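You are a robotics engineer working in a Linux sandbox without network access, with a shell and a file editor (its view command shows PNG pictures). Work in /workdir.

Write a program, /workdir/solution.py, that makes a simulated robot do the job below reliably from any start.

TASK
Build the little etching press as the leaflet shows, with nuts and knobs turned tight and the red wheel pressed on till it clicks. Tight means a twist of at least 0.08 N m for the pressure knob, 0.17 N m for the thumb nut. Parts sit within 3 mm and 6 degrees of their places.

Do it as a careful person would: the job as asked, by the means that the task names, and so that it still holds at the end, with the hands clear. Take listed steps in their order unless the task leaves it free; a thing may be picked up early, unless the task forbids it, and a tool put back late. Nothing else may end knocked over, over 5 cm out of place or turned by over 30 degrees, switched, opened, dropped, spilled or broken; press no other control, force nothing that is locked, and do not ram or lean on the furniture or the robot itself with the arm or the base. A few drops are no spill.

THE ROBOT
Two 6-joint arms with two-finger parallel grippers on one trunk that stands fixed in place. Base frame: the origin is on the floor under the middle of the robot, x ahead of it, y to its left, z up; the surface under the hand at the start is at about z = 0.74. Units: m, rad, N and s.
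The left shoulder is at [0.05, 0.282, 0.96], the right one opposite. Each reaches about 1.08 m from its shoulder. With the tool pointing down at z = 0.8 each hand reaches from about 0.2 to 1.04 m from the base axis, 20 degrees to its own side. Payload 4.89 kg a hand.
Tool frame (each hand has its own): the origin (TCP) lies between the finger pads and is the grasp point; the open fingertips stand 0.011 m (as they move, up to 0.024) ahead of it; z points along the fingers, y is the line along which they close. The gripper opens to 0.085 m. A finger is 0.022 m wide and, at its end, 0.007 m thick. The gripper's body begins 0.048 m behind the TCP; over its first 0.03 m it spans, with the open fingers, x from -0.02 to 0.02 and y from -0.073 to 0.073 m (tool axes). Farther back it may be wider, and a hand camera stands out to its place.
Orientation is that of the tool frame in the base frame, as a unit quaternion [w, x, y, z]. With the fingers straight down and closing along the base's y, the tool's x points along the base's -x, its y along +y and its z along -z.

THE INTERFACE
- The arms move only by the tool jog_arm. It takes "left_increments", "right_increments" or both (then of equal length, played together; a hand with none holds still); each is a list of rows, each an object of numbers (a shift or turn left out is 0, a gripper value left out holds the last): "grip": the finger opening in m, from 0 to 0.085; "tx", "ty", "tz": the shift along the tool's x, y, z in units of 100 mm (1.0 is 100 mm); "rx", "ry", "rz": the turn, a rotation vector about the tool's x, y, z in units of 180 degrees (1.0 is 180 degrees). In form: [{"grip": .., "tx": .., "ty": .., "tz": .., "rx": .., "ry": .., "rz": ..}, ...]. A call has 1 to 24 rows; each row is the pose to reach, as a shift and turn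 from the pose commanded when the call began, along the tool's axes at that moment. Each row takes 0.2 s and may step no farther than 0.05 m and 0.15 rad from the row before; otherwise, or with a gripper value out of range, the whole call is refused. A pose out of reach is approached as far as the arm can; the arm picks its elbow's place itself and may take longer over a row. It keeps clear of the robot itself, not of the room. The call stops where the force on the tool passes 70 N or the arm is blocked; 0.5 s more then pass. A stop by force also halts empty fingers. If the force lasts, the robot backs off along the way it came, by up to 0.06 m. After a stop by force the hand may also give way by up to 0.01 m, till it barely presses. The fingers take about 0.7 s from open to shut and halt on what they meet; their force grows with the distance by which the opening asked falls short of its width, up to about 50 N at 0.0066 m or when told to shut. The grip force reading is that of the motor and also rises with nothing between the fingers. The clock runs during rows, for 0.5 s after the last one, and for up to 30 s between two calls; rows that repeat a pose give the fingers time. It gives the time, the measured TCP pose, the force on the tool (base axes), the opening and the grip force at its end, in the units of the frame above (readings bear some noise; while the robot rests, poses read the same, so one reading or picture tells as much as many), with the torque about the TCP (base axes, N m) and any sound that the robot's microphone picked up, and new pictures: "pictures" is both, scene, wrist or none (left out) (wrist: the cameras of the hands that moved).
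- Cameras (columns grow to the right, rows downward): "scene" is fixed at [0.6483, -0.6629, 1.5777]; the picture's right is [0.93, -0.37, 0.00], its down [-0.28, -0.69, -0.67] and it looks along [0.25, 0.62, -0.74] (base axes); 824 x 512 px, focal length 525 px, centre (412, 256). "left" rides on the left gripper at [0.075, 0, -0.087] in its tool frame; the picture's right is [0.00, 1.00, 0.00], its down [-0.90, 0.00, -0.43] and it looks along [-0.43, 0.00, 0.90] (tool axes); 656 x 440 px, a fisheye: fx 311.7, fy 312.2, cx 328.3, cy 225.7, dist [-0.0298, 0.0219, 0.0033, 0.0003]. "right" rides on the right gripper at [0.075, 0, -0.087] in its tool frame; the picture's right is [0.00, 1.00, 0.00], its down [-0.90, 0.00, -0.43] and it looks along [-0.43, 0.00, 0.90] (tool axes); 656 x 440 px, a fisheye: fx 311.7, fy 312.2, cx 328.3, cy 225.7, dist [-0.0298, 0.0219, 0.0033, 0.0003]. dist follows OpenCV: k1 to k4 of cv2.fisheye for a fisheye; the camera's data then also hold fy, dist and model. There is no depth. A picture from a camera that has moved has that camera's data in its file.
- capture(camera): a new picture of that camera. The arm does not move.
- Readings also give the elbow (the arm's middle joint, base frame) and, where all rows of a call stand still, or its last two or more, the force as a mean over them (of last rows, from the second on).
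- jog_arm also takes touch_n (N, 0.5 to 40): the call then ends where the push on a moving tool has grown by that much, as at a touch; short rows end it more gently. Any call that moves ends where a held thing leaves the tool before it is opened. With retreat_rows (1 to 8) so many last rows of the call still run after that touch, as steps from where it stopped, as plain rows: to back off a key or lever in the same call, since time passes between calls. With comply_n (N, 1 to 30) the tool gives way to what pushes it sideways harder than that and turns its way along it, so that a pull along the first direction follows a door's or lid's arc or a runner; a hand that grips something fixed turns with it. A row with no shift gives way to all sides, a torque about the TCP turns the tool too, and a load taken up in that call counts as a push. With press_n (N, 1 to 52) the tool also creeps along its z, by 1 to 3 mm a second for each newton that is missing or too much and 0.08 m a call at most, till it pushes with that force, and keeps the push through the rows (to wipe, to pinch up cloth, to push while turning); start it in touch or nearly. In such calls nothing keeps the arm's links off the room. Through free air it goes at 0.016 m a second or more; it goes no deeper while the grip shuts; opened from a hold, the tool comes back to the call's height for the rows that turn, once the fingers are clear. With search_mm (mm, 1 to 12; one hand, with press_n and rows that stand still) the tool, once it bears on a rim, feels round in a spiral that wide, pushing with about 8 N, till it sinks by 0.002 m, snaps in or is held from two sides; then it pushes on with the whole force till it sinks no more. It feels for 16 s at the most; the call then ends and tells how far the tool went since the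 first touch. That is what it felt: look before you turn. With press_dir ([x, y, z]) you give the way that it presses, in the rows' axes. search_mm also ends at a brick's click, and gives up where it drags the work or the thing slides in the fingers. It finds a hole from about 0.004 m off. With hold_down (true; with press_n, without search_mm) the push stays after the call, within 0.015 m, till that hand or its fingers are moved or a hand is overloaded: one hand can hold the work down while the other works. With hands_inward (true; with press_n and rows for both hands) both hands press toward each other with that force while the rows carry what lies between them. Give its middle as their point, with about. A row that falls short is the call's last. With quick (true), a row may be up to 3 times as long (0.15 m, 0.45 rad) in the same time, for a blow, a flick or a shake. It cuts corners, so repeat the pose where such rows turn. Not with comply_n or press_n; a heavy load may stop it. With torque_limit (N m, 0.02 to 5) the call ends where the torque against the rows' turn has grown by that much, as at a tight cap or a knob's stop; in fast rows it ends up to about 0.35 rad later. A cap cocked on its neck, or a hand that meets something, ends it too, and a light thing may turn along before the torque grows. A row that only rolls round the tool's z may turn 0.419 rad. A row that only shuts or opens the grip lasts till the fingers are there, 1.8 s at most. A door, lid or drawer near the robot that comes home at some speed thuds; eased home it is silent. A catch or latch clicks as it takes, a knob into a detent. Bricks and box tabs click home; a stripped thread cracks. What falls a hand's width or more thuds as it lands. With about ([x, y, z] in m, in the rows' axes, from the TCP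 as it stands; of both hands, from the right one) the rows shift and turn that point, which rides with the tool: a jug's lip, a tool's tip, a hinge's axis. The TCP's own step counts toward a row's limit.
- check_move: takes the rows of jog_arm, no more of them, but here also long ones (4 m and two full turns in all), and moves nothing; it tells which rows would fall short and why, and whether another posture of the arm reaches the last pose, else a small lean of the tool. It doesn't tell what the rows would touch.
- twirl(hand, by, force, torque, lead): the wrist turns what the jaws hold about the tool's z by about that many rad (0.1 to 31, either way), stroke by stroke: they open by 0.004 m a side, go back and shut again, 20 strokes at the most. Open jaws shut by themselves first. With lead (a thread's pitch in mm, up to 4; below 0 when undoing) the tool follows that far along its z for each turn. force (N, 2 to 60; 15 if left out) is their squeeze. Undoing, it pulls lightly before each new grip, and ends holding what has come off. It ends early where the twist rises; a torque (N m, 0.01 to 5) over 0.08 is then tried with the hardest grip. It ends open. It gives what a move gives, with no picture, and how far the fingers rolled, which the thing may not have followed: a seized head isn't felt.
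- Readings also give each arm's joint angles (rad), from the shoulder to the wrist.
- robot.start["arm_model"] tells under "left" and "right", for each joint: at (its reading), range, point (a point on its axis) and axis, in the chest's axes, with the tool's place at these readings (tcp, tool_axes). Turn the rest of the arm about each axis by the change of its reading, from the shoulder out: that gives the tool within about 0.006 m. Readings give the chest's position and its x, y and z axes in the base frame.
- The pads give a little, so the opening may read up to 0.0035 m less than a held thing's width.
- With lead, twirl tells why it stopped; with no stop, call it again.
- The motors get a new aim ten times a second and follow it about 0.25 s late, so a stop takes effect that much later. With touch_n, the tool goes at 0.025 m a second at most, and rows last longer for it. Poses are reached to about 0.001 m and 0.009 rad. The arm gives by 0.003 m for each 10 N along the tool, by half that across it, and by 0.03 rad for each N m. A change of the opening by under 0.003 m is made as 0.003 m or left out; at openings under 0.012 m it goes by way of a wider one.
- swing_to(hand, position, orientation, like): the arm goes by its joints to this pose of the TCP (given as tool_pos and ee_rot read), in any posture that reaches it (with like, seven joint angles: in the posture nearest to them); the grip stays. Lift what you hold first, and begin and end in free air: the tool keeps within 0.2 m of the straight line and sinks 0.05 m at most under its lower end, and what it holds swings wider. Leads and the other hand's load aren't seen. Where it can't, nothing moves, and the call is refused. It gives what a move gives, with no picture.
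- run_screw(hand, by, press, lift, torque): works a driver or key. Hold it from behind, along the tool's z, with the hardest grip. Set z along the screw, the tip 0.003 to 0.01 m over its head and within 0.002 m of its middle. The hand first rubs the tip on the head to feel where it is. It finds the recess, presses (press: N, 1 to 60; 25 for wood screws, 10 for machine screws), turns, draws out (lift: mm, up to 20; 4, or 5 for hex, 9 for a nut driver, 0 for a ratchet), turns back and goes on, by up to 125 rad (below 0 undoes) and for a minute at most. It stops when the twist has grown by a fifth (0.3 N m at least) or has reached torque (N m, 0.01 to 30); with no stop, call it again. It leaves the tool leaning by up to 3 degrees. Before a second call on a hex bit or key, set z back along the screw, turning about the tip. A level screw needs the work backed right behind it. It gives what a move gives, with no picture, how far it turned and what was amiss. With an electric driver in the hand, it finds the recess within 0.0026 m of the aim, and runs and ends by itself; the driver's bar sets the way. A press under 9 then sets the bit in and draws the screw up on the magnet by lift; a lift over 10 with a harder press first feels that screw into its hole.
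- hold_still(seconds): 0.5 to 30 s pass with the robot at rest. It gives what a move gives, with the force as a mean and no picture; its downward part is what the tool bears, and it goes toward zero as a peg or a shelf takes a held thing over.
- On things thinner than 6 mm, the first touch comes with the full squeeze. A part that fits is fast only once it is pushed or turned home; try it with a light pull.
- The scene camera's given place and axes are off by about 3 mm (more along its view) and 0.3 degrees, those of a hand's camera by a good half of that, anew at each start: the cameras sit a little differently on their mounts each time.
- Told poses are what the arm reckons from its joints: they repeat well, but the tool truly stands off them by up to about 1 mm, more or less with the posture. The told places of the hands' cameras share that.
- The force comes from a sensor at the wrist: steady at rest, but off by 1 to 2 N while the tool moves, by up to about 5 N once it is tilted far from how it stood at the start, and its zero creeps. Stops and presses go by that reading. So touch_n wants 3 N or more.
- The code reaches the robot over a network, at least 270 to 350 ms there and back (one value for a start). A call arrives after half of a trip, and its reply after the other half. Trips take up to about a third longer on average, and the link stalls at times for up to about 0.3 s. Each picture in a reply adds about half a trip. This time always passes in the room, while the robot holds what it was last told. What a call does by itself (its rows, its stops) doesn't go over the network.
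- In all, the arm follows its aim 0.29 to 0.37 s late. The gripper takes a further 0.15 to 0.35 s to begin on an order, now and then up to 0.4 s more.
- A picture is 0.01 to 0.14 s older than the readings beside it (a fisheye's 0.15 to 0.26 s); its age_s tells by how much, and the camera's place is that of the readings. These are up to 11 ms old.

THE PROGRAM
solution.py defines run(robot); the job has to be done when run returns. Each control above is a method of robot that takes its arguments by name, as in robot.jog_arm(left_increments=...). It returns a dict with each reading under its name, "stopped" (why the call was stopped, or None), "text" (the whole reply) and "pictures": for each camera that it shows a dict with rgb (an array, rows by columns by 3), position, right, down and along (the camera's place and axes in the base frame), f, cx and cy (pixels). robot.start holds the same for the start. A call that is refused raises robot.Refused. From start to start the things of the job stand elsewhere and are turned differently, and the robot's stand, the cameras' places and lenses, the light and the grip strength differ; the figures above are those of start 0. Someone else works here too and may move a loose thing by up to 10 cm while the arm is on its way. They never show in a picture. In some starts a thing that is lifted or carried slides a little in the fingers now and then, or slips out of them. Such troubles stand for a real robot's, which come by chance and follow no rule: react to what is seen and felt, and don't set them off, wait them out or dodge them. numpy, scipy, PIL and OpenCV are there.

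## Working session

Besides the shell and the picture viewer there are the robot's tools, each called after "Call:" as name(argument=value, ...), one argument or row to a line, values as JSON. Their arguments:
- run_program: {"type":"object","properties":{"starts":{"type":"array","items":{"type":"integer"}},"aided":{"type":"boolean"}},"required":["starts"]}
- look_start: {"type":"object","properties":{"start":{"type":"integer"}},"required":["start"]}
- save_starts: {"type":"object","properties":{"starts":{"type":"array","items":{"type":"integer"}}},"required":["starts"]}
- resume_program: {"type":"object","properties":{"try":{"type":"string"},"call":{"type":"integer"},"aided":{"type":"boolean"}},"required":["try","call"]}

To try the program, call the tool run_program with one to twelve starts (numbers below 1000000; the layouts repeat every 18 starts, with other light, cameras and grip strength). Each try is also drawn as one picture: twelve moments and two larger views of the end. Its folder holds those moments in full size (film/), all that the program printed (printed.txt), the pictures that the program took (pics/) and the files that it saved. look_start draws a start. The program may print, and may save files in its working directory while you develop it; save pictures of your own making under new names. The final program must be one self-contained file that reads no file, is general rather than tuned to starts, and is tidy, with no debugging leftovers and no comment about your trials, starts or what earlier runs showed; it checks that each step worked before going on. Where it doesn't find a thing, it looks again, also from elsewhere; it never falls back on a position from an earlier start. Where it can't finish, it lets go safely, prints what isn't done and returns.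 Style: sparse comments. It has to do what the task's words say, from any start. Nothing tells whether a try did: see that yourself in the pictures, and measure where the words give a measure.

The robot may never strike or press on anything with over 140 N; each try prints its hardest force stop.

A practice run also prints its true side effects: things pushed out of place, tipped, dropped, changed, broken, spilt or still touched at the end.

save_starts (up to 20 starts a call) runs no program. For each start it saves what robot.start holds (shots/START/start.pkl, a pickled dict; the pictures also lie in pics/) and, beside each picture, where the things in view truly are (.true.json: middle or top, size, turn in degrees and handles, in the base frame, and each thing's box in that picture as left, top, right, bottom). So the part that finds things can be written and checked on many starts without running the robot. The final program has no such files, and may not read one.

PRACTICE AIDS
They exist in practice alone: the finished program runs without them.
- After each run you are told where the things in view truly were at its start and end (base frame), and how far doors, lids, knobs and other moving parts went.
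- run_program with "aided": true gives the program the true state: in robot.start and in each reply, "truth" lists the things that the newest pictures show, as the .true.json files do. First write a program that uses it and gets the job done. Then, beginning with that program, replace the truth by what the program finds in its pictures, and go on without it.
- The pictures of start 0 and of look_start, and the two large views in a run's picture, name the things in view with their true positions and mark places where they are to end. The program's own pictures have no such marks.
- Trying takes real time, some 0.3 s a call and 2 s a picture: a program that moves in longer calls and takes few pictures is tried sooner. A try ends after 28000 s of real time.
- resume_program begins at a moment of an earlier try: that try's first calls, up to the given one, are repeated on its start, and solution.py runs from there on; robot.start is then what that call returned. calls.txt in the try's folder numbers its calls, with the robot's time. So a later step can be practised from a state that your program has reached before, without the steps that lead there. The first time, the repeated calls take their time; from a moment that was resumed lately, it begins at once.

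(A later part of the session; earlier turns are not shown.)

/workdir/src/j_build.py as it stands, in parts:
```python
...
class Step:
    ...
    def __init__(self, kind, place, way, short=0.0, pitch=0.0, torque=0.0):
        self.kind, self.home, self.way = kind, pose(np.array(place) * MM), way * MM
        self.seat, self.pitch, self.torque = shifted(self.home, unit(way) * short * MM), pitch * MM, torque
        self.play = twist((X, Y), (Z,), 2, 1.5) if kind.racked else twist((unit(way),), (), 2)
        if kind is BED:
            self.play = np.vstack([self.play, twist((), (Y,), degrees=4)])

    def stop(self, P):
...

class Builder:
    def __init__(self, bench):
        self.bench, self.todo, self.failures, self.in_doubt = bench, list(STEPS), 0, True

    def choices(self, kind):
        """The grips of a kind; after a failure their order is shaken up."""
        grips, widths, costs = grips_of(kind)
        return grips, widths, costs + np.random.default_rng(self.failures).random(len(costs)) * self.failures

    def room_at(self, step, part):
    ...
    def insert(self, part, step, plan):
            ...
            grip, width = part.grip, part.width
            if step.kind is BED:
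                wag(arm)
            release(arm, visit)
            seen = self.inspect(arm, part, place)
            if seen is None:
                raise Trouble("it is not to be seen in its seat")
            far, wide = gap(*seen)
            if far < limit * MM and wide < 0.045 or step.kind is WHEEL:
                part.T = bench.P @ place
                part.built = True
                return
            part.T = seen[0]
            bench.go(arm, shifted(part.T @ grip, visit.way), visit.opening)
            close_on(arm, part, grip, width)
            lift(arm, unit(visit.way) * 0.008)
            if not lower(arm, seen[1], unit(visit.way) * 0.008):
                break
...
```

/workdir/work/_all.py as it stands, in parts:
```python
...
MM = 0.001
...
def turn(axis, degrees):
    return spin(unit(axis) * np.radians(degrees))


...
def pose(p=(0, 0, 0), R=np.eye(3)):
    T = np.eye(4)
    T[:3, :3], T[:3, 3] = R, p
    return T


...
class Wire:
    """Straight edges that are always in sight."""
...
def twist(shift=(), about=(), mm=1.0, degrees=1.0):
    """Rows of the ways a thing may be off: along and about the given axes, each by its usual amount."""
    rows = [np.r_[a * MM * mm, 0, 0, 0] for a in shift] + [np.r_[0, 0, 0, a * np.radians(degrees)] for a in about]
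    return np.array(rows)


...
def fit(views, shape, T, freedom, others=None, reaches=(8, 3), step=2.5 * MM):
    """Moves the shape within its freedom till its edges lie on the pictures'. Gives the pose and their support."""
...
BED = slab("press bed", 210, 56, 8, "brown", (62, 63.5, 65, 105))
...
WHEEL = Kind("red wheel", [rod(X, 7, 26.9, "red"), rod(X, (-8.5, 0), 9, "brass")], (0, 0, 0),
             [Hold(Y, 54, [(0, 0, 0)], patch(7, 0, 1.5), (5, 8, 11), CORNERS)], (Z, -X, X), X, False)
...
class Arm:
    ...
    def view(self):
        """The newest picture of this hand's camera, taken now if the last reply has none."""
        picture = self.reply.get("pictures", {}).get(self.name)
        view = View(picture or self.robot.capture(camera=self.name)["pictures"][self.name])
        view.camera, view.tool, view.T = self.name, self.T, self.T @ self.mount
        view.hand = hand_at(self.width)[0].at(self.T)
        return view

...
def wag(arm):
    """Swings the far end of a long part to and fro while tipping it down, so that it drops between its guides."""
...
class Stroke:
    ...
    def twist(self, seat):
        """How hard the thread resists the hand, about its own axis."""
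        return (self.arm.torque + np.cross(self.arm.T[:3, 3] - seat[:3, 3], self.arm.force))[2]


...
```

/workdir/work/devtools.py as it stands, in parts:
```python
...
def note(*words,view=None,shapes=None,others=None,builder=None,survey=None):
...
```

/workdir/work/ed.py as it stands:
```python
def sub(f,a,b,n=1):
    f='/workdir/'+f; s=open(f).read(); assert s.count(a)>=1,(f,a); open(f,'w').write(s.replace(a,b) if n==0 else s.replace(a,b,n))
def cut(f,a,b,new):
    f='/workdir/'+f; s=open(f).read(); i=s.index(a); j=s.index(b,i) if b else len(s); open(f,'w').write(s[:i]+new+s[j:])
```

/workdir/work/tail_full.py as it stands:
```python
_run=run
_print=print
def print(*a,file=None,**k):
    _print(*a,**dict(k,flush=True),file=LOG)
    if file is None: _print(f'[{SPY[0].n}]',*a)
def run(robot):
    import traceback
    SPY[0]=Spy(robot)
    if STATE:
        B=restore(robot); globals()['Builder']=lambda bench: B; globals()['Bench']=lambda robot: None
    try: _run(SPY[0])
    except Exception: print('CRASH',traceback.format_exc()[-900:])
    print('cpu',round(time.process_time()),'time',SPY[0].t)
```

```bash
cd /workdir; for r in runs/019_* runs/02[0-3]_start*; do [ -f $r/log.txt ] && echo "== $r $(grep -c 'hover' $r/log.txt) picks: $(grep -v '^\[' $r/log.txt | cut -c1-100 | tr '\n' '|')"; done
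```

```text
== runs/020_start0 18 picks: The press is built.|cpu 163 time 2047.4|
== runs/020_start21 20 picks: The press is built.|cpu 195 time 2046.9|
== runs/021_start1 12 picks: bearing block: the fingers did not take it as they should|The press is built.|cpu 148 time 683.5|
== runs/021_start10 11 picks: The press is built.|cpu 122 time 530.5|
== runs/021_start11 14 picks: side frame: the left arm was stopped in row 3 (left hand): the held thing left the tool; the command|bearing block: the right arm was stopped in row 1 (right hand): the held thing left the tool; the co|The press is built.|cpu 181 time 784.9|
== runs/021_start13 0 picks: 
== runs/021_start2 0 picks: 
== runs/021_start30 11 picks: The press is built.|cpu 106 time 586.0|
== runs/021_start4 12 picks: bearing block: the right arm was stopped in row 3 (right hand): the held thing left the tool; the co|The press is built.|cpu 149 time 752.0|
== runs/021_start5 8 picks: grey felt: the fingers did not take it as they should|grey felt: the fingers did not take it as they should|grey felt: the fingers did not take it as they should|grey felt: the fingers did not take it as they should|Not done: grey felt, cream felt, top roller, bearing block, bearing block, bridge bar, bridge bar, t|cpu 183 time 659.5|
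== runs/021_start6 0 picks: 
== runs/021_start7 11 picks: The press is built.|cpu 116 time 562.1|
== runs/021_start8 0 picks: 
== runs/021_start9 13 picks: The press is built.|cpu 130 time 705.0|
== runs/022_start4 0 picks: 
== runs/023_start4 5 picks: The press is built.|cpu 83 time 314.9|
== runs/023_start5 5 picks: The press is built.|cpu 82 time 316.9|
== runs/023_start7 7 picks: press bed: the left arm was stopped in row 10 (left hand): the held thing left the tool; the command|press bed: the fingers did not take it as they should|The press is built.|cpu 174 time 589.3|
```

```bash
cd /workdir/work; python3 - <<'E'
from ed import *
sub('src/j_build.py','''        if kind is BED:
            self.play = np.vstack([self.play, twist((), (Y,), degrees=4)])
''','')
sub('src/j_build.py','''class Builder:
''','''def perched(view, T):
    """Whether the ends of the bed slant as they do when it lies on top of a guide."""
    ends = Wire(np.array([[(-26, y, 8), (26, y, 8)] for y in (-105, 105)]) * MM)
    flat, *rolled = (fit([view], ends, T @ pose(Z * abs(roll) / 2 * MM, turn(Y, roll)), twist((Y, Z), (), 2),
                         reaches=(5, 3), step=MM)[1] for roll in (0, 5.6, -5.6))
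    note("perched", flat, *rolled)
    return max(rolled) > flat + 0.05


class Builder:
''')
sub('src/j_build.py','''            if far < limit * MM and wide < 0.045 or step.kind is WHEEL:
''','''            level = step.kind is not BED or not perched(arm.view(), seen[0])
            if far < limit * MM and wide < 0.045 and level or step.kind is WHEEL:
''')
E
python3 build.py tail_full.py; head -30 ../runs/023_start4/calls.txt | cut -c1-200 | tail -12
sed -n 1,260p ../src/f_find.py
```

```text
1822 lines
19 50.6 s jog_arm
20 53.4 s jog_arm
21 89.0 s jog_arm
22 94.1 s jog_arm
23 95.6 s jog_arm
24 98.1 s jog_arm
25 99.9 s jog_arm
26 101.5 s jog_arm
27 105.6 s jog_arm
28 107.8 s jog_arm
29 115.0 s jog_arm
30 117.5 s jog_arm


# ---------------------------------------------------------------- finding things

PLATE_HEIGHT = 0.761


def blueness(rgb):
    return (rgb[..., 2] - rgb[..., 0]) / (rgb[..., 2] + rgb[..., 0] + 20)


def spot_press(views):
    """The pose of the blue base plate, from where the views see blue at its height; None if they don't."""
    cell = 3 * MM
    ground = np.stack(np.meshgrid(np.arange(0.5, 1.15, cell), np.arange(-0.5, 0.5, cell), [PLATE_HEIGHT],
                                  indexing="ij"), -1)[:, :, 0]
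    seen, blue = 0, 0
    for view in views:
        uv = view.project(ground)
        shown = view.shows(uv)
        seen, blue = seen + shown, blue + (shown & (blueness(view.colours(uv)) > 0.08))
    mask = ((seen > 1) & (blue > 0.7 * seen)).astype(np.uint8)
    for operation, size in ((cv2.MORPH_CLOSE, 3), (cv2.MORPH_OPEN, 7)):
        mask = cv2.morphologyEx(mask, operation, np.ones((size, size), np.uint8))
    labels = cv2.connectedComponents(mask)[1]
    points = ground[(labels == np.bincount(labels.ravel(), (blue * mask).ravel()).argmax()) & (mask > 0)]
    if len(points) * cell ** 2 < 0.012:
        return None
    yaw = min(range(-45, 46), key=lambda a: np.ptp(points @ turn(Z, a), axis=0)[:2].prod())
    local = points @ turn(Z, yaw)
    T = pose(turn(Z, yaw) @ (local.min(0) + local.max(0)) / 2, turn(Z, yaw))
    starts = [shifted(T, np.array([x, y, 0]) * MM) for x in (-16, -8, 0, 8) for y in (-10, 0, 10)]
    views = sorted(views, key=lambda view: np.linalg.norm(view.eye - T[:3, 3] + 0.1 * X))
    freedom = twist((X, Y), (Z,), 6, 2)
    T = max((fit(views[:4], BASE, S, freedom, reaches=(8, 6, 3), step=8 * MM) for S in starts), key=lambda f: f[1])[0]
    return fit(views[:10], BASE, T, np.vstack([twist((X, Y), (Z,), 1, 0.3), twist((Z,), (), 0.3)]), None, (4, 3), 4 * MM)[0]


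# Brightness, warmth and greenness beside the board's wood, and how much each varies.
TINTS = {"grey": ((-0.38, -0.29, -0.05), (0.25, 0.07, 0.04)), "steel": ((-0.1, -0.28, -0.04), (0.6, 0.12, 0.05)),
         "cream": ((0.18, -0.12, 0.0), (0.25, 0.06, 0.03)), "brass": ((-0.35, 0.62, 0.19), (0.7, 0.33, 0.09)),
         "blue": ((-0.6, -0.8, -0.01), (0.5, 0.25, 0.08)), "brown": ((-0.95, 0.1, -0.1), (0.35, 0.16, 0.06)),
         "black": ((-1.3, -0.24, -0.05), (0.5, 0.2, 0.06)), "red": ((-1.0, 0.85, -0.4), (0.7, 0.35, 0.16)),
         "slate": ((-0.55, -0.1, -0.01), (0.5, 0.25, 0.08))}
TABLE_TINT = (0.17, -0.27, -0.04)
PIXEL, CELL, LEVEL, RIM = 1.3 * MM, 2 * MM, 3 * MM, 56


def tint(rgb):
    return np.log(rgb + 8) @ np.array([(1 / 3, 1, -0.5), (1 / 3, 0, 1), (1 / 3, -1, -0.5)], np.float32)


def likeness(tints, look):
    usual, spread = np.array(TINTS[look], np.float32)
    return 1 / (1 + (((tints - usual) / spread) ** 2).sum(-1) ** 2 / 4)


def wood_tint(view, B):
    """The tint that the board's wood has in this picture."""
    ground = patch((-260, 140), 560, 0)[::89] * MM
    floor = floor_under(ground)
    uv = view.project(apply(B, ground + np.outer(floor, Z)))
    tints = tint(view.colours(uv)) - np.outer(floor == TABLE_TOP, TABLE_TINT)
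    return np.median(tints[view.shows(uv)], 0).astype(np.float32)


class Evidence:
    """How well the views agree, for each place and height over the bench, on a level edge or on a colour."""

    def __init__(self, views, B, known):
        self.xs, self.ys = np.arange(-0.27, 0.2, CELL), np.arange(-0.56, 0.56, CELL)
        self.maps, self.layer = [], functools.lru_cache(100)(self.sum_up)
        for view in views:
            eye = apply(inverse(B), view.eye)
            axes = [np.arange(max(-0.39, 1.2 * (a[0] - e) - 0.02), min(0.39, 1.5 * (a[-1] - e) + 0.02), PIXEL, np.float32)
                    for a, e in zip((self.xs, self.ys), eye)]
            square = np.stack(np.meshgrid(*axes, np.float32([0]), indexing="ij"), -1)[:, :, 0]
            uv = np.vstack([view.project(apply(B, strip + eye * [1, 1, 0])) for strip in np.array_split(square, 8)])
            rgb, weight = view.colours(uv), view.shows(uv) * (1 + dot(square, square) / float(eye[2]) ** 2) ** -1.5
            rays = apply(inverse(B), known.outline(view, None, 1.5 * MM)[0]) - eye
            cells = np.rint((rays[:, :2] * eye[2] / -rays[:, 2:] - square[0, 0, :2]) / PIXEL).astype(int)
            fresh = np.ones(weight.shape, np.uint8)
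            fresh[tuple(cells[((cells >= 0) & (cells < fresh.shape)).all(1)].T)] = 0
            fresh = cv2.erode(fresh, np.ones((3, 3), np.uint8))
            dx, dy = (cv2.Sobel(rgb, -1, k, 1 - k, scale=1 / 8) for k in (0, 1))
            xx, xy, yy = dot(dx, dx), dot(dx, dy), dot(dy, dy)
            power = [np.sqrt(np.abs(xx * s * s - 2 * xy * s * c + yy * c * c))
                     for c, s, _ in np.float32([turn(Z, 22.5 * k)[:, 0] for k in range(8)])]
            clear = (np.maximum(power[k] - 1.5 * power[k - 4] - 1, 0) * fresh for k in range(8))
            tints = tint(rgb) - wood_tint(view, B)
            maps = {"seen": 1, **{k: cv2.blur(c / (c + 5), (2, 2)) for k, c in enumerate(clear)},
                    **{look: likeness(tints, look) for look in TINTS}}
            self.maps.append((eye, square[0, 0, :2].copy(),
                              {key: np.pad((m * weight * 255).astype(np.uint8), 1) for key, m in maps.items()}))

    def sum_up(self, key, level):
        total = np.zeros((len(self.xs), len(self.ys)), np.float32)
        for eye, corner, maps in self.maps:
            i, j = (np.rint(((a - e) * eye[2] / (eye[2] - level * LEVEL) - c) / PIXEL + 1.5).astype(int)
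                    for a, e, c in zip((self.xs, self.ys), eye, corner))
            total += maps[key].take(i, 0, mode="clip").take(j, 1, mode="clip")
        return total if key == "seen" else np.pad(total / (self.layer("seen", level) + 100) * 255, RIM).astype(np.uint8)

    def match(self, points, keys):
        """The mean evidence at these points, for each shift of them over the bench."""
        score = np.zeros((len(self.xs), len(self.ys)), np.uint16)
        for (i, j, level), key in zip(np.rint(points / [CELL, CELL, LEVEL] + [RIM, RIM, 0]).astype(int), keys):
            score += self.layer(key, level)[i:i + len(self.xs), j:j + len(self.ys)]
        return score * np.float32(1 / 255 / len(points))

    def guesses(self, kind, rest):
        """The likeliest poses, in the board's frame, of a kind that lies in this way."""
        T, yaws, points, tangents, spots, looks = rest
        ground = np.stack(np.meshgrid(self.xs, self.ys, [0], indexing="ij"), -1)[:, :, 0]
        inside = -Shape([box((-205, 145), 400, 900, "wood")]).distance(ground.reshape(-1, 3)).reshape(ground.shape[:2])
        racks = (RESTS.distance(ground.reshape(-1, 3)).reshape(inside.shape) < 0.07) & kind.racked
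        reach, found = np.hypot(*points.T[:2]).max(), []
        floors = [(TABLE_TOP, (inside < 0) * (0.7 if reach > 0.04 else 1)), (BOARD_TOP, (inside > -5 * MM) & ~racks),
                  (RACK_TOP, racks) if kind.racked else (-16.5 * MM, ((inside < 6 * MM) & (inside > -reach)) * 0.85)]
        for height, allowed in floors:
            best, best_yaw = np.zeros((2,) + inside.shape, np.float32)
            for yaw in yaws:
                S = pose(Z * height, turn(Z, yaw))
                ways = np.rint((np.degrees(np.arctan2(tangents[:, 1], tangents[:, 0])) + yaw) / 22.5).astype(int) % 8
                first, second = (self.match(apply(S, points[half]), ways[half]) for half in (slice(22), slice(22, 44)))
                score = np.sqrt(first * second) * (self.match(apply(S, spots), looks) + 0.1) ** 2
                best_yaw[score > best] = yaw
                best = np.maximum(best, score)
            best = (best * allowed).astype(np.float32)
            around = np.ones((int(reach / CELL / 4) * 2 + 3,) * 2, np.uint8)
            found += [(best[i, j], pose(ground[i, j] + Z * height, turn(Z, best_yaw[i, j])) @ T)
                      for i, j in np.argwhere((best == cv2.dilate(best, around)) & (best > 0.02))]
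        return (T for _, T in sorted(found, key=lambda f: -f[0]))


@functools.lru_cache(maxsize=None)
def rests_of(kind):
    """Each way that a kind may lie: its pose, the turns that tell apart, and what shows from above."""
    found = []
    for up in kind.ups:
        R = align(unit(up), Z)
        T = pose(-(R @ kind.middle) * [1, 1, 0] - Z * (kind.skin @ R[2]).min(), R)
        shape, eye = kind.shape.at(T), Z * 0.4
        points, tangents = shape.edges(eye, MM)
        level = shape.showing(eye, points, tangents) & (np.abs(tangents[:, 2]) < 0.8)
        halves = [np.nonzero(level & (np.abs(tangents[:, :2]).argmax(1) == k))[0] for k in (0, 1)]
        keep = np.concatenate([half[np.linspace(0, len(half) - 1, 22).astype(int)] for half in halves])
        rays = unit(np.random.default_rng(0).uniform(*np.percentile(points, (0, 100), 0), (200, 3)) - eye)
        depth, solid, _ = shape.cast(eye, rays)
        hit = np.nonzero((depth < 8) & np.isin(shape.look[solid], list(TINTS)))[0][:20]
        spots = eye + rays[hit] * depth[hit, None]
        sunk = spots * [1, 1, 0] + np.outer(spots[:, 2] * np.linspace(0.1, 1, len(hit)), Z)
        spots = np.where(shape.distance(sunk)[:, None] < -3 * MM, sunk, spots)
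        same = [a for a in (15, 180, 360) if np.abs(kind.alike[:, :3, :3] - R.T @ turn(Z, a) @ R).max((1, 2)).min() < 0.01]
        step = np.degrees(3 * MM / np.hypot(*points.T[:2]).max())
        yaws = np.linspace(0, same[0], 1 if same[0] == 15 else int(same[0] / step / 2 + 1) * 2, endpoint=False)
        found.append((T, yaws, points[keep], tangents[keep], spots, shape.look[solid[hit]]))
    return found


def best_views(views, point, count):
    """The nearest views of a point, all from the same camera."""
    shown = sorted((v for v in views if v.shows(v.project(point[None]))[0]), key=lambda v: np.linalg.norm(v.eye - point))
    return [view for view in shown if view.camera == shown[0].camera][:count]


def refit(views, kind, T, freedom, others, reaches=(8, 4, 3)):
    """Fits a part, turning it about its middle."""
    middle = pose(apply(T, kind.middle))
    step = np.clip(kind.size / 24, 1.2 * MM, 4 * MM)
    M, support = fit(views, kind.shape.at(inverse(middle) @ T), middle, freedom, others, reaches, step)
    return M @ inverse(middle) @ T, support


def judge(views, part, others, B):
    """How well the edges bear a part out, whether its colours do, and how much speaks for it in all."""
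    shape, looks, tints = part.shape, [], []
    points = apply(part.T, part.kind.skin[::len(part.kind.skin) // 500 + 1]) * 0.85 + part.middle * 0.15
    for view in views:
        rays, uv = unit(points - view.eye), view.project(points)
        depth, solid, _ = shape.cast(view.eye, rays)
        seen = (depth < others.cast(view.eye, rays)[0]) & (depth < 8) & view.shows(uv)
        looks.append(shape.look[solid[seen]])
        tints.append(tint(view.colours(uv)[seen]) - wood_tint(view, B))
    looks, tints = np.concatenate(looks), np.vstack(tints)
    shown = sorted((look for look in TINTS if (looks == look).sum() > 5), key=lambda look: -(looks == look).sum())
    colours = np.array([likeness(tints[looks == look], look).mean() for look in shown])
    found = measure(views, part.kind.shape, part.T, others, 3, 1.5 * MM)
    if not found or not len(colours):
        return 0.0, False, 0.0
    place, weight = edge_peaks(*found[:2])
    edges = (weight * np.exp(-place ** 2 / 2)).max(1)
    return edges.mean(), colours[0] > 0.48 and colours.min() > 0.17, (edges - 0.17).sum() / len(views) * (1 + (colours - 0.35).sum())


def floor_under(points):
    """The height of the board or the table under points in the board's frame."""
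    return np.where(BOARD.distance(points * [1, 1, 0] + Z * BOARD_TOP) < 0.1 * MM, BOARD_TOP, TABLE_TOP)


def settle(views, part, others, B):
    """Fits a part that rests flat or, at the board's edge, may have tipped over it."""
    kind, T = part.kind, inverse(B) @ part.T
    skin, middle = apply(T, kind.skin), apply(T, kind.middle)
    floor = floor_under(skin)
    flat = np.vstack([twist((X, Y), (Z,), 2.5, 4), twist((Z,), (), 0.2)])
    if floor.min() == floor.max() and abs(skin[:, 2].min() - floor[0]) < 2 * MM or kind.size > 0.11:
        part.T = refit(views, kind, part.T, flat, others)[0]
        return
    outward = -X if middle[0] < -0.17 else X if middle[0] > 0.12 else Y * np.sign(middle[1])
    tipped = twist((X, Y, Z), (X, Y, Z), 1.5, np.degrees(3 * MM / kind.size))
    fits = []
    for degrees in (0, 11, 22):
        S = turned(T, turn(np.cross(Z, outward), degrees), middle + Z * 0.005)
        skin = apply(S, kind.skin)
        S, support = refit(views[:4], kind, B @ shifted(S, Z * (floor_under(skin) - skin[:, 2]).max()), flat, others, (8, 4))
        fits += [(support + 0.03, S)] * (degrees == 0)
        if support > 0.2:
            fits.append(refit(views, kind, S, tipped, others, (6, 4, 3))[::-1])
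    part.T = max(fits, key=lambda f: f[0])[1]


def clashes(part, shape):
    return shape.near(part.middle, part.kind.size).distance(apply(part.T, part.kind.core)).min() < -0.5 * MM


def find_parts(views, B, kinds, known):
    """Finds a part for each of these kinds beside what is known, the clearest first. B is the board's frame."""
    scenery, solid = known + FURNITURE.at(B), known + (RESTS + KEEP_OUT).at(B)
    evidence = Evidence(views, B, scenery)
    guesses = {kind: [(evidence.guesses(kind, rest), rest[1][-1] > 180) for rest in rests_of(kind)] for kind in set(kinds)}
    del evidence.layer, evidence
    missing, tried, found = list(kinds), [], []

    def weigh(part):
        best, others = best_views(views, part.middle, 6), scenery.near(part.middle, 0.2)
        if len(best) < 2:
            return 0.0
        settle(best, part, others, B)
        tried.append((*judge(best, part, others, B), part))
        return tried[-1][0]

    for more, enough in ((1, 0.45), (2, 0.35), (4, 0.3), (6, 0.27), (8, 0.25)):
        for kind in dict.fromkeys(missing):
            for poses, sided in guesses[kind]:
                free = (part for part in (Part(kind, B @ T) for T in poses) if not clashes(part, solid))
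                for part in itertools.islice(free, missing.count(kind) + more):
                    other_way = Part(kind, turned(part.T, turn(Z, 180), part.middle))
                    if weigh(part) > 0.22 and sided:
                        weigh(other_way)
        rivals = []
        for edges, coloured, _, part in sorted(tried, key=lambda t: -t[2]):
            if part.kind in missing and coloured and not any(clashes(part, shape) for shape in rivals + [solid]):
                rivals.append(part.shape)
                if edges > enough:
                    missing.remove(part.kind)
                    found.append(part)
                    solid += part.shape
                    note("found", part.kind.name, enough, edges, apply(inverse(B), part.middle) / MM, angle(part.T[:3, 2], Z))
    return found
```

Call:
run_program(
  starts=[36,37,38,39,40,41,42,43,44,45],
)

```text
start 36: the program ran to its end; ended at 849 s after 301 calls; force stops 0; side effects: none; picture: runs/024_start36/film.png
truly, at the start (base frame, m): drive roller middle [0.906, -0.111, 0.765], turned -90.0 degrees; top roller middle [0.915, -0.181, 0.765], turned -90.0 degrees; press bed middle [0.867, 0.33, 0.761], turned -90.0 degrees; grey press felt middle [0.778, 0.33, 0.759], turned -90.0 degrees; cream press felt middle [0.693, 0.33, 0.759], turned -90.0 degrees; side frame middle [0.95, 0.395, 0.809], turned -90.0 degrees; bearing block middle [0.745, -0.048, 0.76], turned 136.0 degrees; bridge bar middle [0.818, -0.132, 0.755], turned 93.0 degrees; side frame middle [0.95, 0.26, 0.809], turned -90.0 degrees; bearing block middle [0.707, 0.101, 0.76], turned 94.0 degrees; bridge bar middle [0.782, -0.307, 0.755], turned 95.0 degrees; thumb nut middle [0.631, 0.046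, 0.749], turned -87.0 degrees; thumb nut middle [0.67, -0.113, 0.755], turned 125.0 degrees; thumb nut middle [0.749, -0.224, 0.755], turned -90.0 degrees; thumb nut middle [0.843, -0.231, 0.755], turned -8.0 degrees; pressure knob middle [0.69, -0.23, 0.774], turned -90.0 degrees
truly, at the end (base frame, m): drive roller middle [0.906, -0.111, 0.765], turned -90.0 degrees; top roller middle [0.915, -0.181, 0.765], turned -90.0 degrees; press bed middle [0.867, 0.33, 0.761], turned -90.0 degrees; grey press felt middle [0.778, 0.33, 0.759], turned -90.0 degrees; cream press felt middle [0.693, 0.33, 0.759], turned -90.0 degrees; side frame middle [0.95, 0.395, 0.809], turned -90.0 degrees; bearing block middle [0.745, -0.048, 0.76], turned 136.0 degrees; bridge bar middle [0.818, -0.132, 0.755], turned 93.0 degrees; side frame middle [0.95, 0.26, 0.809], turned -90.0 degrees; bearing block middle [0.707, 0.101, 0.76], turned 94.0 degrees; bridge bar middle [0.782, -0.307, 0.755], turned 95.0 degrees; thumb nut middle [0.631, 0.046, 0.749], turned -87.0 degrees; thumb nut middle [0.67, -0.113, 0.755], turned 125.0 degrees; thumb nut middle [0.749, -0.224, 0.755], turned -90.0 degrees; thumb nut middle [0.843, -0.231, 0.755], turned -8.0 degrees; pressure knob middle [0.69, -0.23, 0.774], turned -90.0 degrees
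[60] side frame: the base is not to be seen
[120] side frame: the base is not to be seen
[180] side frame: the base is not to be seen
[240] side frame: the base is not to be seen
[300] side frame: the base is not to be seen
[301] Not done: side frame, side frame, drive roller, press bed, grey felt, cream felt, top roller, bearing block, bearing block, bridge bar, bridge bar, thumb nut, thumb nut, thumb nut, thumb nut, pressure knob, pressure knob, red wheel
[301] cpu 31 time 849.4

start 37: the program ran to its end; ended at 1641 s after 548 calls; force stops 0; side effects: none; picture: runs/024_start37/film.png
truly, at the start (base frame, m): drive roller middle [0.906, -0.211, 0.765], turned -90.0 degrees; top roller middle [0.915, -0.281, 0.765], turned -90.0 degrees; press bed middle [0.867, 0.23, 0.761], turned -90.0 degrees; grey press felt middle [0.778, 0.23, 0.759], turned -90.0 degrees; cream press felt middle [0.693, 0.23, 0.759], turned -90.0 degrees; side frame middle [0.95, 0.295, 0.809], turned -90.0 degrees; bearing block middle [0.699, -0.097, 0.76], turned -158.0 degrees; bridge bar middle [0.803, -0.23, 0.755], turned -90.0 degrees; side frame middle [0.95, 0.16, 0.809], turned -90.0 degrees; bearing block middle [0.718, -0.221, 0.76], turned 94.0 degrees; bridge bar middle [0.708, -0.168, 0.755], turned 1.0 degrees; thumb nut middle [0.643, -0.068, 0.755], turned -176.0 degrees; thumb nut middle [0.73, -0.322, 0.755], turned -17.0 degrees; thumb nut middle [0.641, -0.374, 0.755], turned -51.0 degrees; thumb nut middle [0.641, -0.309, 0.755], turned -15.0 degrees; pressure knob middle [0.788, -0.376, 0.759], turned -135.0 degrees
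truly, at the end (base frame, m): drive roller middle [0.838, -0.04, 0.795], turned -90.0 degrees; top roller middle [0.845, -0.041, 0.845], turned -90.0 degrees; press bed middle [0.847, -0.04, 0.815], turned -90.0 degrees; grey press felt middle [0.846, -0.04, 0.821], turned -90.0 degrees; cream press felt middle [0.846, -0.04, 0.826], turned -90.0 degrees; side frame middle [0.801, -0.041, 0.821], turned -89.0 degrees; bearing block middle [0.891, -0.04, 0.862], turned -91.0 degrees; bridge bar middle [0.801, -0.04, 0.886], turned -90.0 degrees; side frame middle [0.891, -0.04, 0.821], turned -91.0 degrees; bearing block middle [0.801, -0.041, 0.862], turned 91.0 degrees; bridge bar middle [0.891, -0.04, 0.886], turned 91.0 degrees; thumb nut middle [0.891, -0.08, 0.899], turned -173.0 degrees; thumb nut middle [0.801, 0.0, 0.899], turned -2.0 degrees; thumb nut middle [0.801, -0.08, 0.899], turned -17.0 degrees; thumb nut middle [0.891, 0.0, 0.899], turned -1.0 degrees; pressure knob middle [0.891, -0.04, 0.898], turned -175.0 degrees
[548] The press is built.
[548] cpu 171 time 1640.5

start 38: the program ran to its end; ended at 1808 s after 562 calls; force stops 0; side effects: none; picture: runs/024_start38/film.png
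truly, at the start (base frame, m): drive roller middle [0.906, -0.111, 0.765], turned -90.0 degrees; top roller middle [0.915, -0.181, 0.765], turned -90.0 degrees; press bed middle [0.867, 0.33, 0.761], turned -90.0 degrees; grey press felt middle [0.778, 0.33, 0.759], turned -90.0 degrees; cream press felt middle [0.693, 0.33, 0.759], turned -90.0 degrees; side frame middle [0.95, 0.395, 0.809], turned -90.0 degrees; bearing block middle [0.672, 0.09, 0.76], turned -62.0 degrees; bridge bar middle [0.798, -0.109, 0.755], turned -74.0 degrees; side frame middle [0.95, 0.26, 0.809], turned -90.0 degrees; bearing block middle [0.852, -0.24, 0.76], turned 5.0 degrees; bridge bar middle [0.779, -0.307, 0.755], turned -104.0 degrees; thumb nut middle [0.658, -0.177, 0.755], turned -105.0 degrees; thumb nut middle [0.855, -0.294, 0.755], turned 146.0 degrees; thumb nut middle [0.644, 0.005, 0.755], turned -161.0 degrees; thumb nut middle [0.701, -0.03, 0.755], turned -177.0 degrees; pressure knob middle [0.723, 0.032, 0.759], turned -62.0 degrees
truly, at the end (base frame, m): drive roller middle [0.837, 0.062, 0.795], turned -90.0 degrees; top roller middle [0.845, 0.061, 0.845], turned -89.0 degrees; press bed middle [0.845, 0.061, 0.815], turned 90.0 degrees; grey press felt middle [0.845, 0.061, 0.821], turned 90.0 degrees; cream press felt middle [0.844, 0.061, 0.826], turned -90.0 degrees; side frame middle [0.8, 0.061, 0.821], turned 90.0 degrees; bearing block middle [0.89, 0.062, 0.862], turned -90.0 degrees; bridge bar middle [0.89, 0.061, 0.886], turned -90.0 degrees; side frame middle [0.89, 0.062, 0.821], turned -90.0 degrees; bearing block middle [0.801, 0.061, 0.862], turned 90.0 degrees; bridge bar middle [0.8, 0.061, 0.886], turned -90.0 degrees; thumb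 nut middle [0.801, 0.102, 0.899], turned -55.0 degrees; thumb nut middle [0.801, 0.022, 0.899], turned 170.0 degrees; thumb nut middle [0.891, 0.102, 0.899], turned -166.0 degrees; thumb nut middle [0.891, 0.022, 0.899], turned -172.0 degrees; pressure knob middle [0.89, 0.061, 0.898], turned -137.0 degrees
[66] press bed: the left arm was stopped in row 9 (left hand): the held thing left the tool; the commanded pose is now the measured one
[142] bearing block: it is not where it was
[562] The press is built.
[562] cpu 225 time 1807.4

start 39: the program ran to its end; ended at 1653 s after 523 calls; force stops 0; side effects: none; picture: runs/024_start39/film.png
truly, at the start (base frame, m): drive roller middle [0.906, -0.061, 0.765], turned -90.0 degrees; top roller middle [0.915, -0.131, 0.765], turned -90.0 degrees; press bed middle [0.867, 0.38, 0.761], turned -90.0 degrees; grey press felt middle [0.778, 0.38, 0.759], turned -90.0 degrees; cream press felt middle [0.693, 0.38, 0.759], turned -90.0 degrees; side frame middle [0.95, 0.445, 0.809], turned -90.0 degrees; bearing block middle [0.675, 0.169, 0.76], turned -94.0 degrees; bridge bar middle [0.803, -0.08, 0.755], turned -90.0 degrees; side frame middle [0.95, 0.31, 0.809], turned -90.0 degrees; bearing block middle [0.617, -0.038, 0.751], turned 90.0 degrees; bridge bar middle [0.826, -0.258, 0.755], turned -32.0 degrees; thumb nut middle [0.671, 0.106, 0.755], turned -179.0 degrees; thumb nut middle [0.728, 0.044, 0.755], turned 25.0 degrees; thumb nut middle [0.699, -0.112, 0.755], turned 163.0 degrees; thumb nut middle [0.751, -0.005, 0.755], turned -24.0 degrees; pressure knob middle [0.647, -0.145, 0.757], turned 159.0 degrees
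truly, at the end (base frame, m): drive roller middle [0.838, 0.111, 0.795], turned -91.0 degrees; top roller middle [0.847, 0.11, 0.845], turned -90.0 degrees; press bed middle [0.847, 0.11, 0.815], turned -91.0 degrees; grey press felt middle [0.848, 0.111, 0.821], turned -90.0 degrees; cream press felt middle [0.846, 0.111, 0.826], turned -91.0 degrees; side frame middle [0.801, 0.111, 0.821], turned 89.0 degrees; bearing block middle [0.891, 0.11, 0.862], turned -90.0 degrees; bridge bar middle [0.891, 0.11, 0.886], turned -91.0 degrees; side frame middle [0.892, 0.11, 0.821], turned -90.0 degrees; bearing block middle [0.802, 0.111, 0.862], turned 89.0 degrees; bridge bar middle [0.801, 0.11, 0.886], turned 90.0 degrees; thumb nut middle [0.892, 0.07, 0.899], turned 164.0 degrees; thumb nut middle [0.802, 0.151, 0.899], turned 26.0 degrees; thumb nut middle [0.892, 0.15, 0.899], turned -164.0 degrees; thumb nut middle [0.802, 0.071, 0.899], turned -27.0 degrees; pressure knob middle [0.801, 0.11, 0.898], turned -146.0 degrees
[233] thumb nut: the left arm was stopped in row 3 (left hand): the held thing left the tool; the commanded pose is now the measured one
[523] The press is built.
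[523] cpu 206 time 1652.7

start 40: the program ran to its end; ended at 1526 s after 482 calls; force stops 0; side effects: none; picture: runs/024_start40/film.png
truly, at the start (base frame, m): drive roller middle [0.906, -0.111, 0.765], turned -90.0 degrees; top roller middle [0.915, -0.181, 0.765], turned -90.0 degrees; press bed middle [0.867, 0.33, 0.761], turned -90.0 degrees; grey press felt middle [0.778, 0.33, 0.759], turned -90.0 degrees; cream press felt middle [0.693, 0.33, 0.759], turned -90.0 degrees; side frame middle [0.95, 0.395, 0.809], turned -90.0 degrees; bearing block middle [0.689, 0.218, 0.76], turned -8.0 degrees; bridge bar middle [0.695, -0.026, 0.755], turned 132.0 degrees; side frame middle [0.95, 0.26, 0.809], turned -90.0 degrees; bearing block middle [0.656, -0.21, 0.76], turned -136.0 degrees; bridge bar middle [0.765, -0.294, 0.755], turned 160.0 degrees; thumb nut middle [0.714, -0.105, 0.755], turned 123.0 degrees; thumb nut middle [0.834, -0.167, 0.755], turned 3.0 degrees; thumb nut middle [0.709, -0.196, 0.755], turned 102.0 degrees; thumb nut middle [0.65, -0.31, 0.755], turned 121.0 degrees; pressure knob middle [0.629, -0.113, 0.755], turned 147.0 degrees
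truly, at the end (base frame, m): drive roller middle [0.838, 0.061, 0.795], turned -90.0 degrees; top roller middle [0.846, 0.061, 0.845], turned -90.0 degrees; press bed middle [0.845, 0.061, 0.815], turned -91.0 degrees; grey press felt middle [0.847, 0.062, 0.821], turned 90.0 degrees; cream press felt middle [0.846, 0.061, 0.826], turned -90.0 degrees; side frame middle [0.801, 0.061, 0.821], turned 90.0 degrees; bearing block middle [0.891, 0.061, 0.862], turned -90.0 degrees; bridge bar middle [0.89, 0.061, 0.886], turned 90.0 degrees; side frame middle [0.891, 0.061, 0.821], turned -90.0 degrees; bearing block middle [0.801, 0.061, 0.862], turned -90.0 degrees; bridge bar middle [0.801, 0.061, 0.886], turned -90.0 degrees; thumb nut middle [0.891, 0.101, 0.899], turned 149.0 degrees; thumb nut middle [0.801, 0.021, 0.899], turned -6.0 degrees; thumb nut middle [0.801, 0.101, 0.899], turned -163.0 degrees; thumb nut middle [0.891, 0.021, 0.899], turned 146.0 degrees; pressure knob middle [0.89, 0.061, 0.898], turned 180.0 degrees
[482] The press is built.
[482] cpu 151 time 1526.2

start 41: the program ran to its end; ended at 1506 s after 482 calls; force stops 0; side effects: none; picture: runs/024_start41/film.png
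truly, at the start (base frame, m): drive roller middle [0.906, -0.211, 0.765], turned -90.0 degrees; top roller middle [0.915, -0.281, 0.765], turned -90.0 degrees; press bed middle [0.867, 0.23, 0.761], turned -90.0 degrees; grey press felt middle [0.778, 0.23, 0.759], turned -90.0 degrees; cream press felt middle [0.693, 0.23, 0.759], turned -90.0 degrees; side frame middle [0.95, 0.295, 0.809], turned -90.0 degrees; bearing block middle [0.752, -0.303, 0.76], turned 92.0 degrees; bridge bar middle [0.632, -0.03, 0.754], turned -47.0 degrees; side frame middle [0.95, 0.16, 0.809], turned -90.0 degrees; bearing block middle [0.684, -0.14, 0.76], turned 141.0 degrees; bridge bar middle [0.868, -0.386, 0.755], turned -71.0 degrees; thumb nut middle [0.707, -0.279, 0.755], turned -47.0 degrees; thumb nut middle [0.773, -0.225, 0.755], turned -77.0 degrees; thumb nut middle [0.739, -0.345, 0.755], turned -113.0 degrees; thumb nut middle [0.814, -0.279, 0.755], turned -167.0 degrees; pressure knob middle [0.731, -0.061, 0.759], turned 33.0 degrees
truly, at the end (base frame, m): drive roller middle [0.837, -0.04, 0.795], turned -91.0 degrees; top roller middle [0.846, -0.04, 0.845], turned -90.0 degrees; press bed middle [0.846, -0.039, 0.815], turned -90.0 degrees; grey press felt middle [0.847, -0.039, 0.821], turned -90.0 degrees; cream press felt middle [0.847, -0.039, 0.826], turned -90.0 degrees; side frame middle [0.801, -0.039, 0.821], turned -90.0 degrees; bearing block middle [0.8, -0.039, 0.862], turned -90.0 degrees; bridge bar middle [0.891, -0.04, 0.886], turned -90.0 degrees; side frame middle [0.89, -0.04, 0.821], turned -90.0 degrees; bearing block middle [0.891, -0.04, 0.862], turned -90.0 degrees; bridge bar middle [0.801, -0.04, 0.886], turned 90.0 degrees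; thumb nut middle [0.8, 0.0, 0.899], turned -26.0 degrees; thumb nut middle [0.89, 0.0, 0.899], turned -38.0 degrees; thumb nut middle [0.8, -0.08, 0.899], turned -93.0 degrees; thumb nut middle [0.89, -0.08, 0.899], turned -143.0 degrees; pressure knob middle [0.801, -0.04, 0.898], turned 74.0 degrees
[482] The press is built.
[482] cpu 163 time 1505.8

start 42: the program ran to its end; ended at 1558 s after 504 calls; force stops 0; side effects: none; picture: runs/024_start42/film.png
truly, at the start (base frame, m): drive roller middle [0.906, -0.061, 0.765], turned -90.0 degrees; top roller middle [0.915, -0.131, 0.765], turned -90.0 degrees; press bed middle [0.867, 0.38, 0.761], turned -90.0 degrees; grey press felt middle [0.778, 0.38, 0.759], turned -90.0 degrees; cream press felt middle [0.693, 0.38, 0.759], turned -90.0 degrees; side frame middle [0.95, 0.445, 0.809], turned -90.0 degrees; bearing block middle [0.651, -0.135, 0.76], turned 119.0 degrees; bridge bar middle [0.803, -0.08, 0.755], turned -90.0 degrees; side frame middle [0.95, 0.31, 0.809], turned -90.0 degrees; bearing block middle [0.652, -0.182, 0.76], turned 9.0 degrees; bridge bar middle [0.803, -0.218, 0.755], turned -90.0 degrees; thumb nut middle [0.652, 0.166, 0.755], turned -84.0 degrees; thumb nut middle [0.743, 0.106, 0.755], turned 8.0 degrees; thumb nut middle [0.887, -0.248, 0.755], turned 5.0 degrees; thumb nut middle [0.662, 0.062, 0.755], turned 175.0 degrees; pressure knob middle [0.648, 0.102, 0.757], turned -147.0 degrees
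truly, at the end (base frame, m): drive roller middle [0.836, 0.111, 0.795], turned -91.0 degrees; top roller middle [0.845, 0.112, 0.845], turned -90.0 degrees; press bed middle [0.845, 0.111, 0.815], turned -90.0 degrees; grey press felt middle [0.845, 0.111, 0.821], turned -90.0 degrees; cream press felt middle [0.845, 0.111, 0.826], turned -90.0 degrees; side frame middle [0.889, 0.111, 0.821], turned 90.0 degrees; bearing block middle [0.89, 0.111, 0.862], turned 90.0 degrees; bridge bar middle [0.889, 0.111, 0.886], turned -90.0 degrees; side frame middle [0.8, 0.111, 0.821], turned 90.0 degrees; bearing block middle [0.8, 0.111, 0.862], turned -90.0 degrees; bridge bar middle [0.8, 0.11, 0.886], turned -90.0 degrees; thumb nut middle [0.89, 0.15, 0.899], turned -78.0 degrees; thumb nut middle [0.89, 0.07, 0.899], turned 1.0 degrees; thumb nut middle [0.8, 0.071, 0.899], turned 39.0 degrees; thumb nut middle [0.8, 0.151, 0.899], turned 162.0 degrees; pressure knob middle [0.889, 0.111, 0.898], turned 176.0 degrees
[504] The press is built.
[504] cpu 184 time 1557.9

start 43: the program ran to its end; ended at 1956 s after 584 calls; force stops 0; side effects: none; picture: runs/024_start43/film.png
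truly, at the start (base frame, m): drive roller middle [0.906, -0.111, 0.765], turned -90.0 degrees; top roller middle [0.915, -0.181, 0.765], turned -90.0 degrees; press bed middle [0.867, 0.33, 0.761], turned -90.0 degrees; grey press felt middle [0.778, 0.33, 0.759], turned -90.0 degrees; cream press felt middle [0.693, 0.33, 0.759], turned -90.0 degrees; side frame middle [0.95, 0.395, 0.809], turned -90.0 degrees; bearing block middle [0.746, 0.129, 0.76], turned -87.0 degrees; bridge bar middle [0.721, 0.057, 0.755], turned -138.0 degrees; side frame middle [0.95, 0.26, 0.809], turned -90.0 degrees; bearing block middle [0.743, -0.268, 0.76], turned 165.0 degrees; bridge bar middle [0.837, -0.281, 0.755], turned -69.0 degrees; thumb nut middle [0.648, -0.001, 0.755], turned -22.0 degrees; thumb nut middle [0.723, -0.013, 0.755], turned -97.0 degrees; thumb nut middle [0.631, -0.185, 0.748], turned -77.0 degrees; thumb nut middle [0.627, -0.101, 0.752], turned -83.0 degrees; pressure knob middle [0.768, -0.174, 0.759], turned -157.0 degrees
truly, at the end (base frame, m): drive roller middle [0.837, 0.06, 0.795], turned -90.0 degrees; top roller middle [0.846, 0.06, 0.845], turned -90.0 degrees; press bed middle [0.845, 0.059, 0.815], turned -90.0 degrees; grey press felt middle [0.846, 0.06, 0.821], turned 90.0 degrees; cream press felt middle [0.846, 0.059, 0.826], turned -90.0 degrees; side frame middle [0.8, 0.06, 0.821], turned 90.0 degrees; bearing block middle [0.801, 0.06, 0.862], turned -90.0 degrees; bridge bar middle [0.89, 0.061, 0.886], turned 90.0 degrees; side frame middle [0.89, 0.06, 0.821], turned -90.0 degrees; bearing block middle [0.89, 0.06, 0.862], turned 90.0 degrees; bridge bar middle [0.8, 0.06, 0.886], turned 90.0 degrees; thumb nut middle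 [0.89, 0.101, 0.899], turned -31.0 degrees; thumb nut middle [0.89, 0.021, 0.899], turned -76.0 degrees; thumb nut middle [0.8, 0.101, 0.899], turned -107.0 degrees; thumb nut middle [0.8, 0.021, 0.899], turned 177.0 degrees; pressure knob middle [0.89, 0.061, 0.898], turned -132.0 degrees
[37] side frame: the left arm was stopped in row 3 (left hand): the held thing left the tool; the commanded pose is now the measured one
[63] side frame: the left arm was stopped in row 3 (left hand): the held thing left the tool; the commanded pose is now the measured one
[203] bridge bar: the left arm was stopped in row 7 (left hand): the held thing left the tool; the commanded pose is now the measured one
[242] bridge bar: the right arm was stopped in row 3 (right hand): the held thing left the tool; the commanded pose is now the measured one
[584] The press is built.
[584] cpu 296 time 1955.8

start 44: the program ran to its end; ended at 1614 s after 507 calls; force stops 0; side effects: none; picture: runs/024_start44/film.png
truly, at the start (base frame, m): drive roller middle [0.906, -0.061, 0.765], turned -90.0 degrees; top roller middle [0.915, -0.131, 0.765], turned -90.0 degrees; press bed middle [0.867, 0.38, 0.761], turned -90.0 degrees; grey press felt middle [0.778, 0.38, 0.759], turned -90.0 degrees; cream press felt middle [0.693, 0.38, 0.759], turned -90.0 degrees; side frame middle [0.95, 0.445, 0.809], turned -90.0 degrees; bearing block middle [0.759, 0.115, 0.76], turned -72.0 degrees; bridge bar middle [0.718, -0.001, 0.755], turned 176.0 degrees; side frame middle [0.95, 0.31, 0.809], turned -90.0 degrees; bearing block middle [0.757, 0.196, 0.76], turned -172.0 degrees; bridge bar middle [0.859, -0.233, 0.755], turned -141.0 degrees; thumb nut middle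 [0.677, 0.095, 0.755], turned -118.0 degrees; thumb nut middle [0.751, -0.075, 0.755], turned 22.0 degrees; thumb nut middle [0.63, -0.207, 0.752], turned 82.0 degrees; thumb nut middle [0.739, 0.07, 0.755], turned 169.0 degrees; pressure knob middle [0.803, -0.12, 0.759], turned -75.0 degrees
truly, at the end (base frame, m): drive roller middle [0.837, 0.111, 0.795], turned -90.0 degrees; top roller middle [0.845, 0.109, 0.845], turned -90.0 degrees; press bed middle [0.846, 0.109, 0.815], turned -90.0 degrees; grey press felt middle [0.844, 0.11, 0.821], turned -90.0 degrees; cream press felt middle [0.845, 0.11, 0.826], turned -90.0 degrees; side frame middle [0.8, 0.11, 0.821], turned 90.0 degrees; bearing block middle [0.8, 0.11, 0.862], turned -90.0 degrees; bridge bar middle [0.89, 0.11, 0.886], turned 90.0 degrees; side frame middle [0.89, 0.11, 0.821], turned -90.0 degrees; bearing block middle [0.889, 0.11, 0.862], turned 90.0 degrees; bridge bar middle [0.8, 0.11, 0.886], turned -90.0 degrees; thumb nut middle [0.89, 0.07, 0.899], turned -123.0 degrees; thumb nut middle [0.89, 0.15, 0.899], turned 45.0 degrees; thumb nut middle [0.8, 0.07, 0.899], turned -124.0 degrees; thumb nut middle [0.8, 0.15, 0.899], turned 104.0 degrees; pressure knob middle [0.89, 0.11, 0.898], turned 60.0 degrees
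[174] bridge bar: the fingers met something on their way to it
[507] The press is built.
[507] cpu 219 time 1613.4

start 45: the program ran to its end; ended at 1050 s after 310 calls; force stops 0; side effects: pressed on white table with the arm or base; picture: runs/024_start45/film.png
truly, at the start (base frame, m): drive roller middle [0.906, -0.061, 0.765], turned -90.0 degrees; top roller middle [0.915, -0.131, 0.765], turned -90.0 degrees; press bed middle [0.867, 0.38, 0.761], turned -90.0 degrees; grey press felt middle [0.778, 0.38, 0.759], turned -90.0 degrees; cream press felt middle [0.693, 0.38, 0.759], turned -90.0 degrees; side frame middle [0.95, 0.445, 0.809], turned -90.0 degrees; bearing block middle [0.607, 0.11, 0.751], turned 81.0 degrees; bridge bar middle [0.803, -0.08, 0.755], turned -90.0 degrees; side frame middle [0.95, 0.31, 0.809], turned -90.0 degrees; bearing block middle [0.739, 0.142, 0.76], turned -179.0 degrees; bridge bar middle [0.715, -0.201, 0.755], turned -91.0 degrees; thumb nut middle [0.651, -0.133, 0.755], turned 38.0 degrees; thumb nut middle [0.689, -0.023, 0.755], turned 47.0 degrees; thumb nut middle [0.744, 0.082, 0.755], turned -65.0 degrees; thumb nut middle [0.763, -0.191, 0.755], turned 26.0 degrees; pressure knob middle [0.848, -0.186, 0.759], turned 43.0 degrees
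truly, at the end (base frame, m): drive roller middle [0.836, 0.109, 0.795], turned -90.0 degrees; top roller middle [0.844, 0.109, 0.845], turned -90.0 degrees; press bed middle [0.846, 0.109, 0.815], turned -90.0 degrees; grey press felt middle [0.845, 0.11, 0.821], turned -90.0 degrees; cream press felt middle [0.845, 0.11, 0.826], turned -90.0 degrees; side frame middle [0.801, 0.109, 0.821], turned 90.0 degrees; bearing block middle [0.687, 0.126, 0.76], turned -18.0 degrees; bridge bar middle [0.803, -0.08, 0.755], turned -90.0 degrees; side frame middle [0.889, 0.11, 0.821], turned -90.0 degrees; bearing block middle [0.89, 0.11, 0.862], turned 90.0 degrees; bridge bar middle [0.715, -0.201, 0.755], turned -91.0 degrees; thumb nut middle [0.651, -0.133, 0.755], turned 38.0 degrees; thumb nut middle [0.689, -0.023, 0.755], turned 47.0 degrees; thumb nut middle [0.744, 0.082, 0.755], turned -65.0 degrees; thumb nut middle [0.763, -0.191, 0.755], turned 26.0 degrees; pressure knob middle [0.848, -0.186, 0.759], turned 43.0 degrees
[147] bearing block: the left arm was stopped in row 24 (left hand): the held thing left the tool; the commanded pose is now the measured one
[223] bearing block: it does not go in
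[254] bearing block: it cannot be set down
[285] bearing block: it cannot be set down
[308] bearing block: the right arm was stopped in row 3 (right hand): the held thing left the tool; the commanded pose is now the measured one
[310] Not done: bearing block, bridge bar, bridge bar, thumb nut, thumb nut, thumb nut, thumb nut, pressure knob, pressure knob, red wheel
[310] cpu 152 time 1049.7
```

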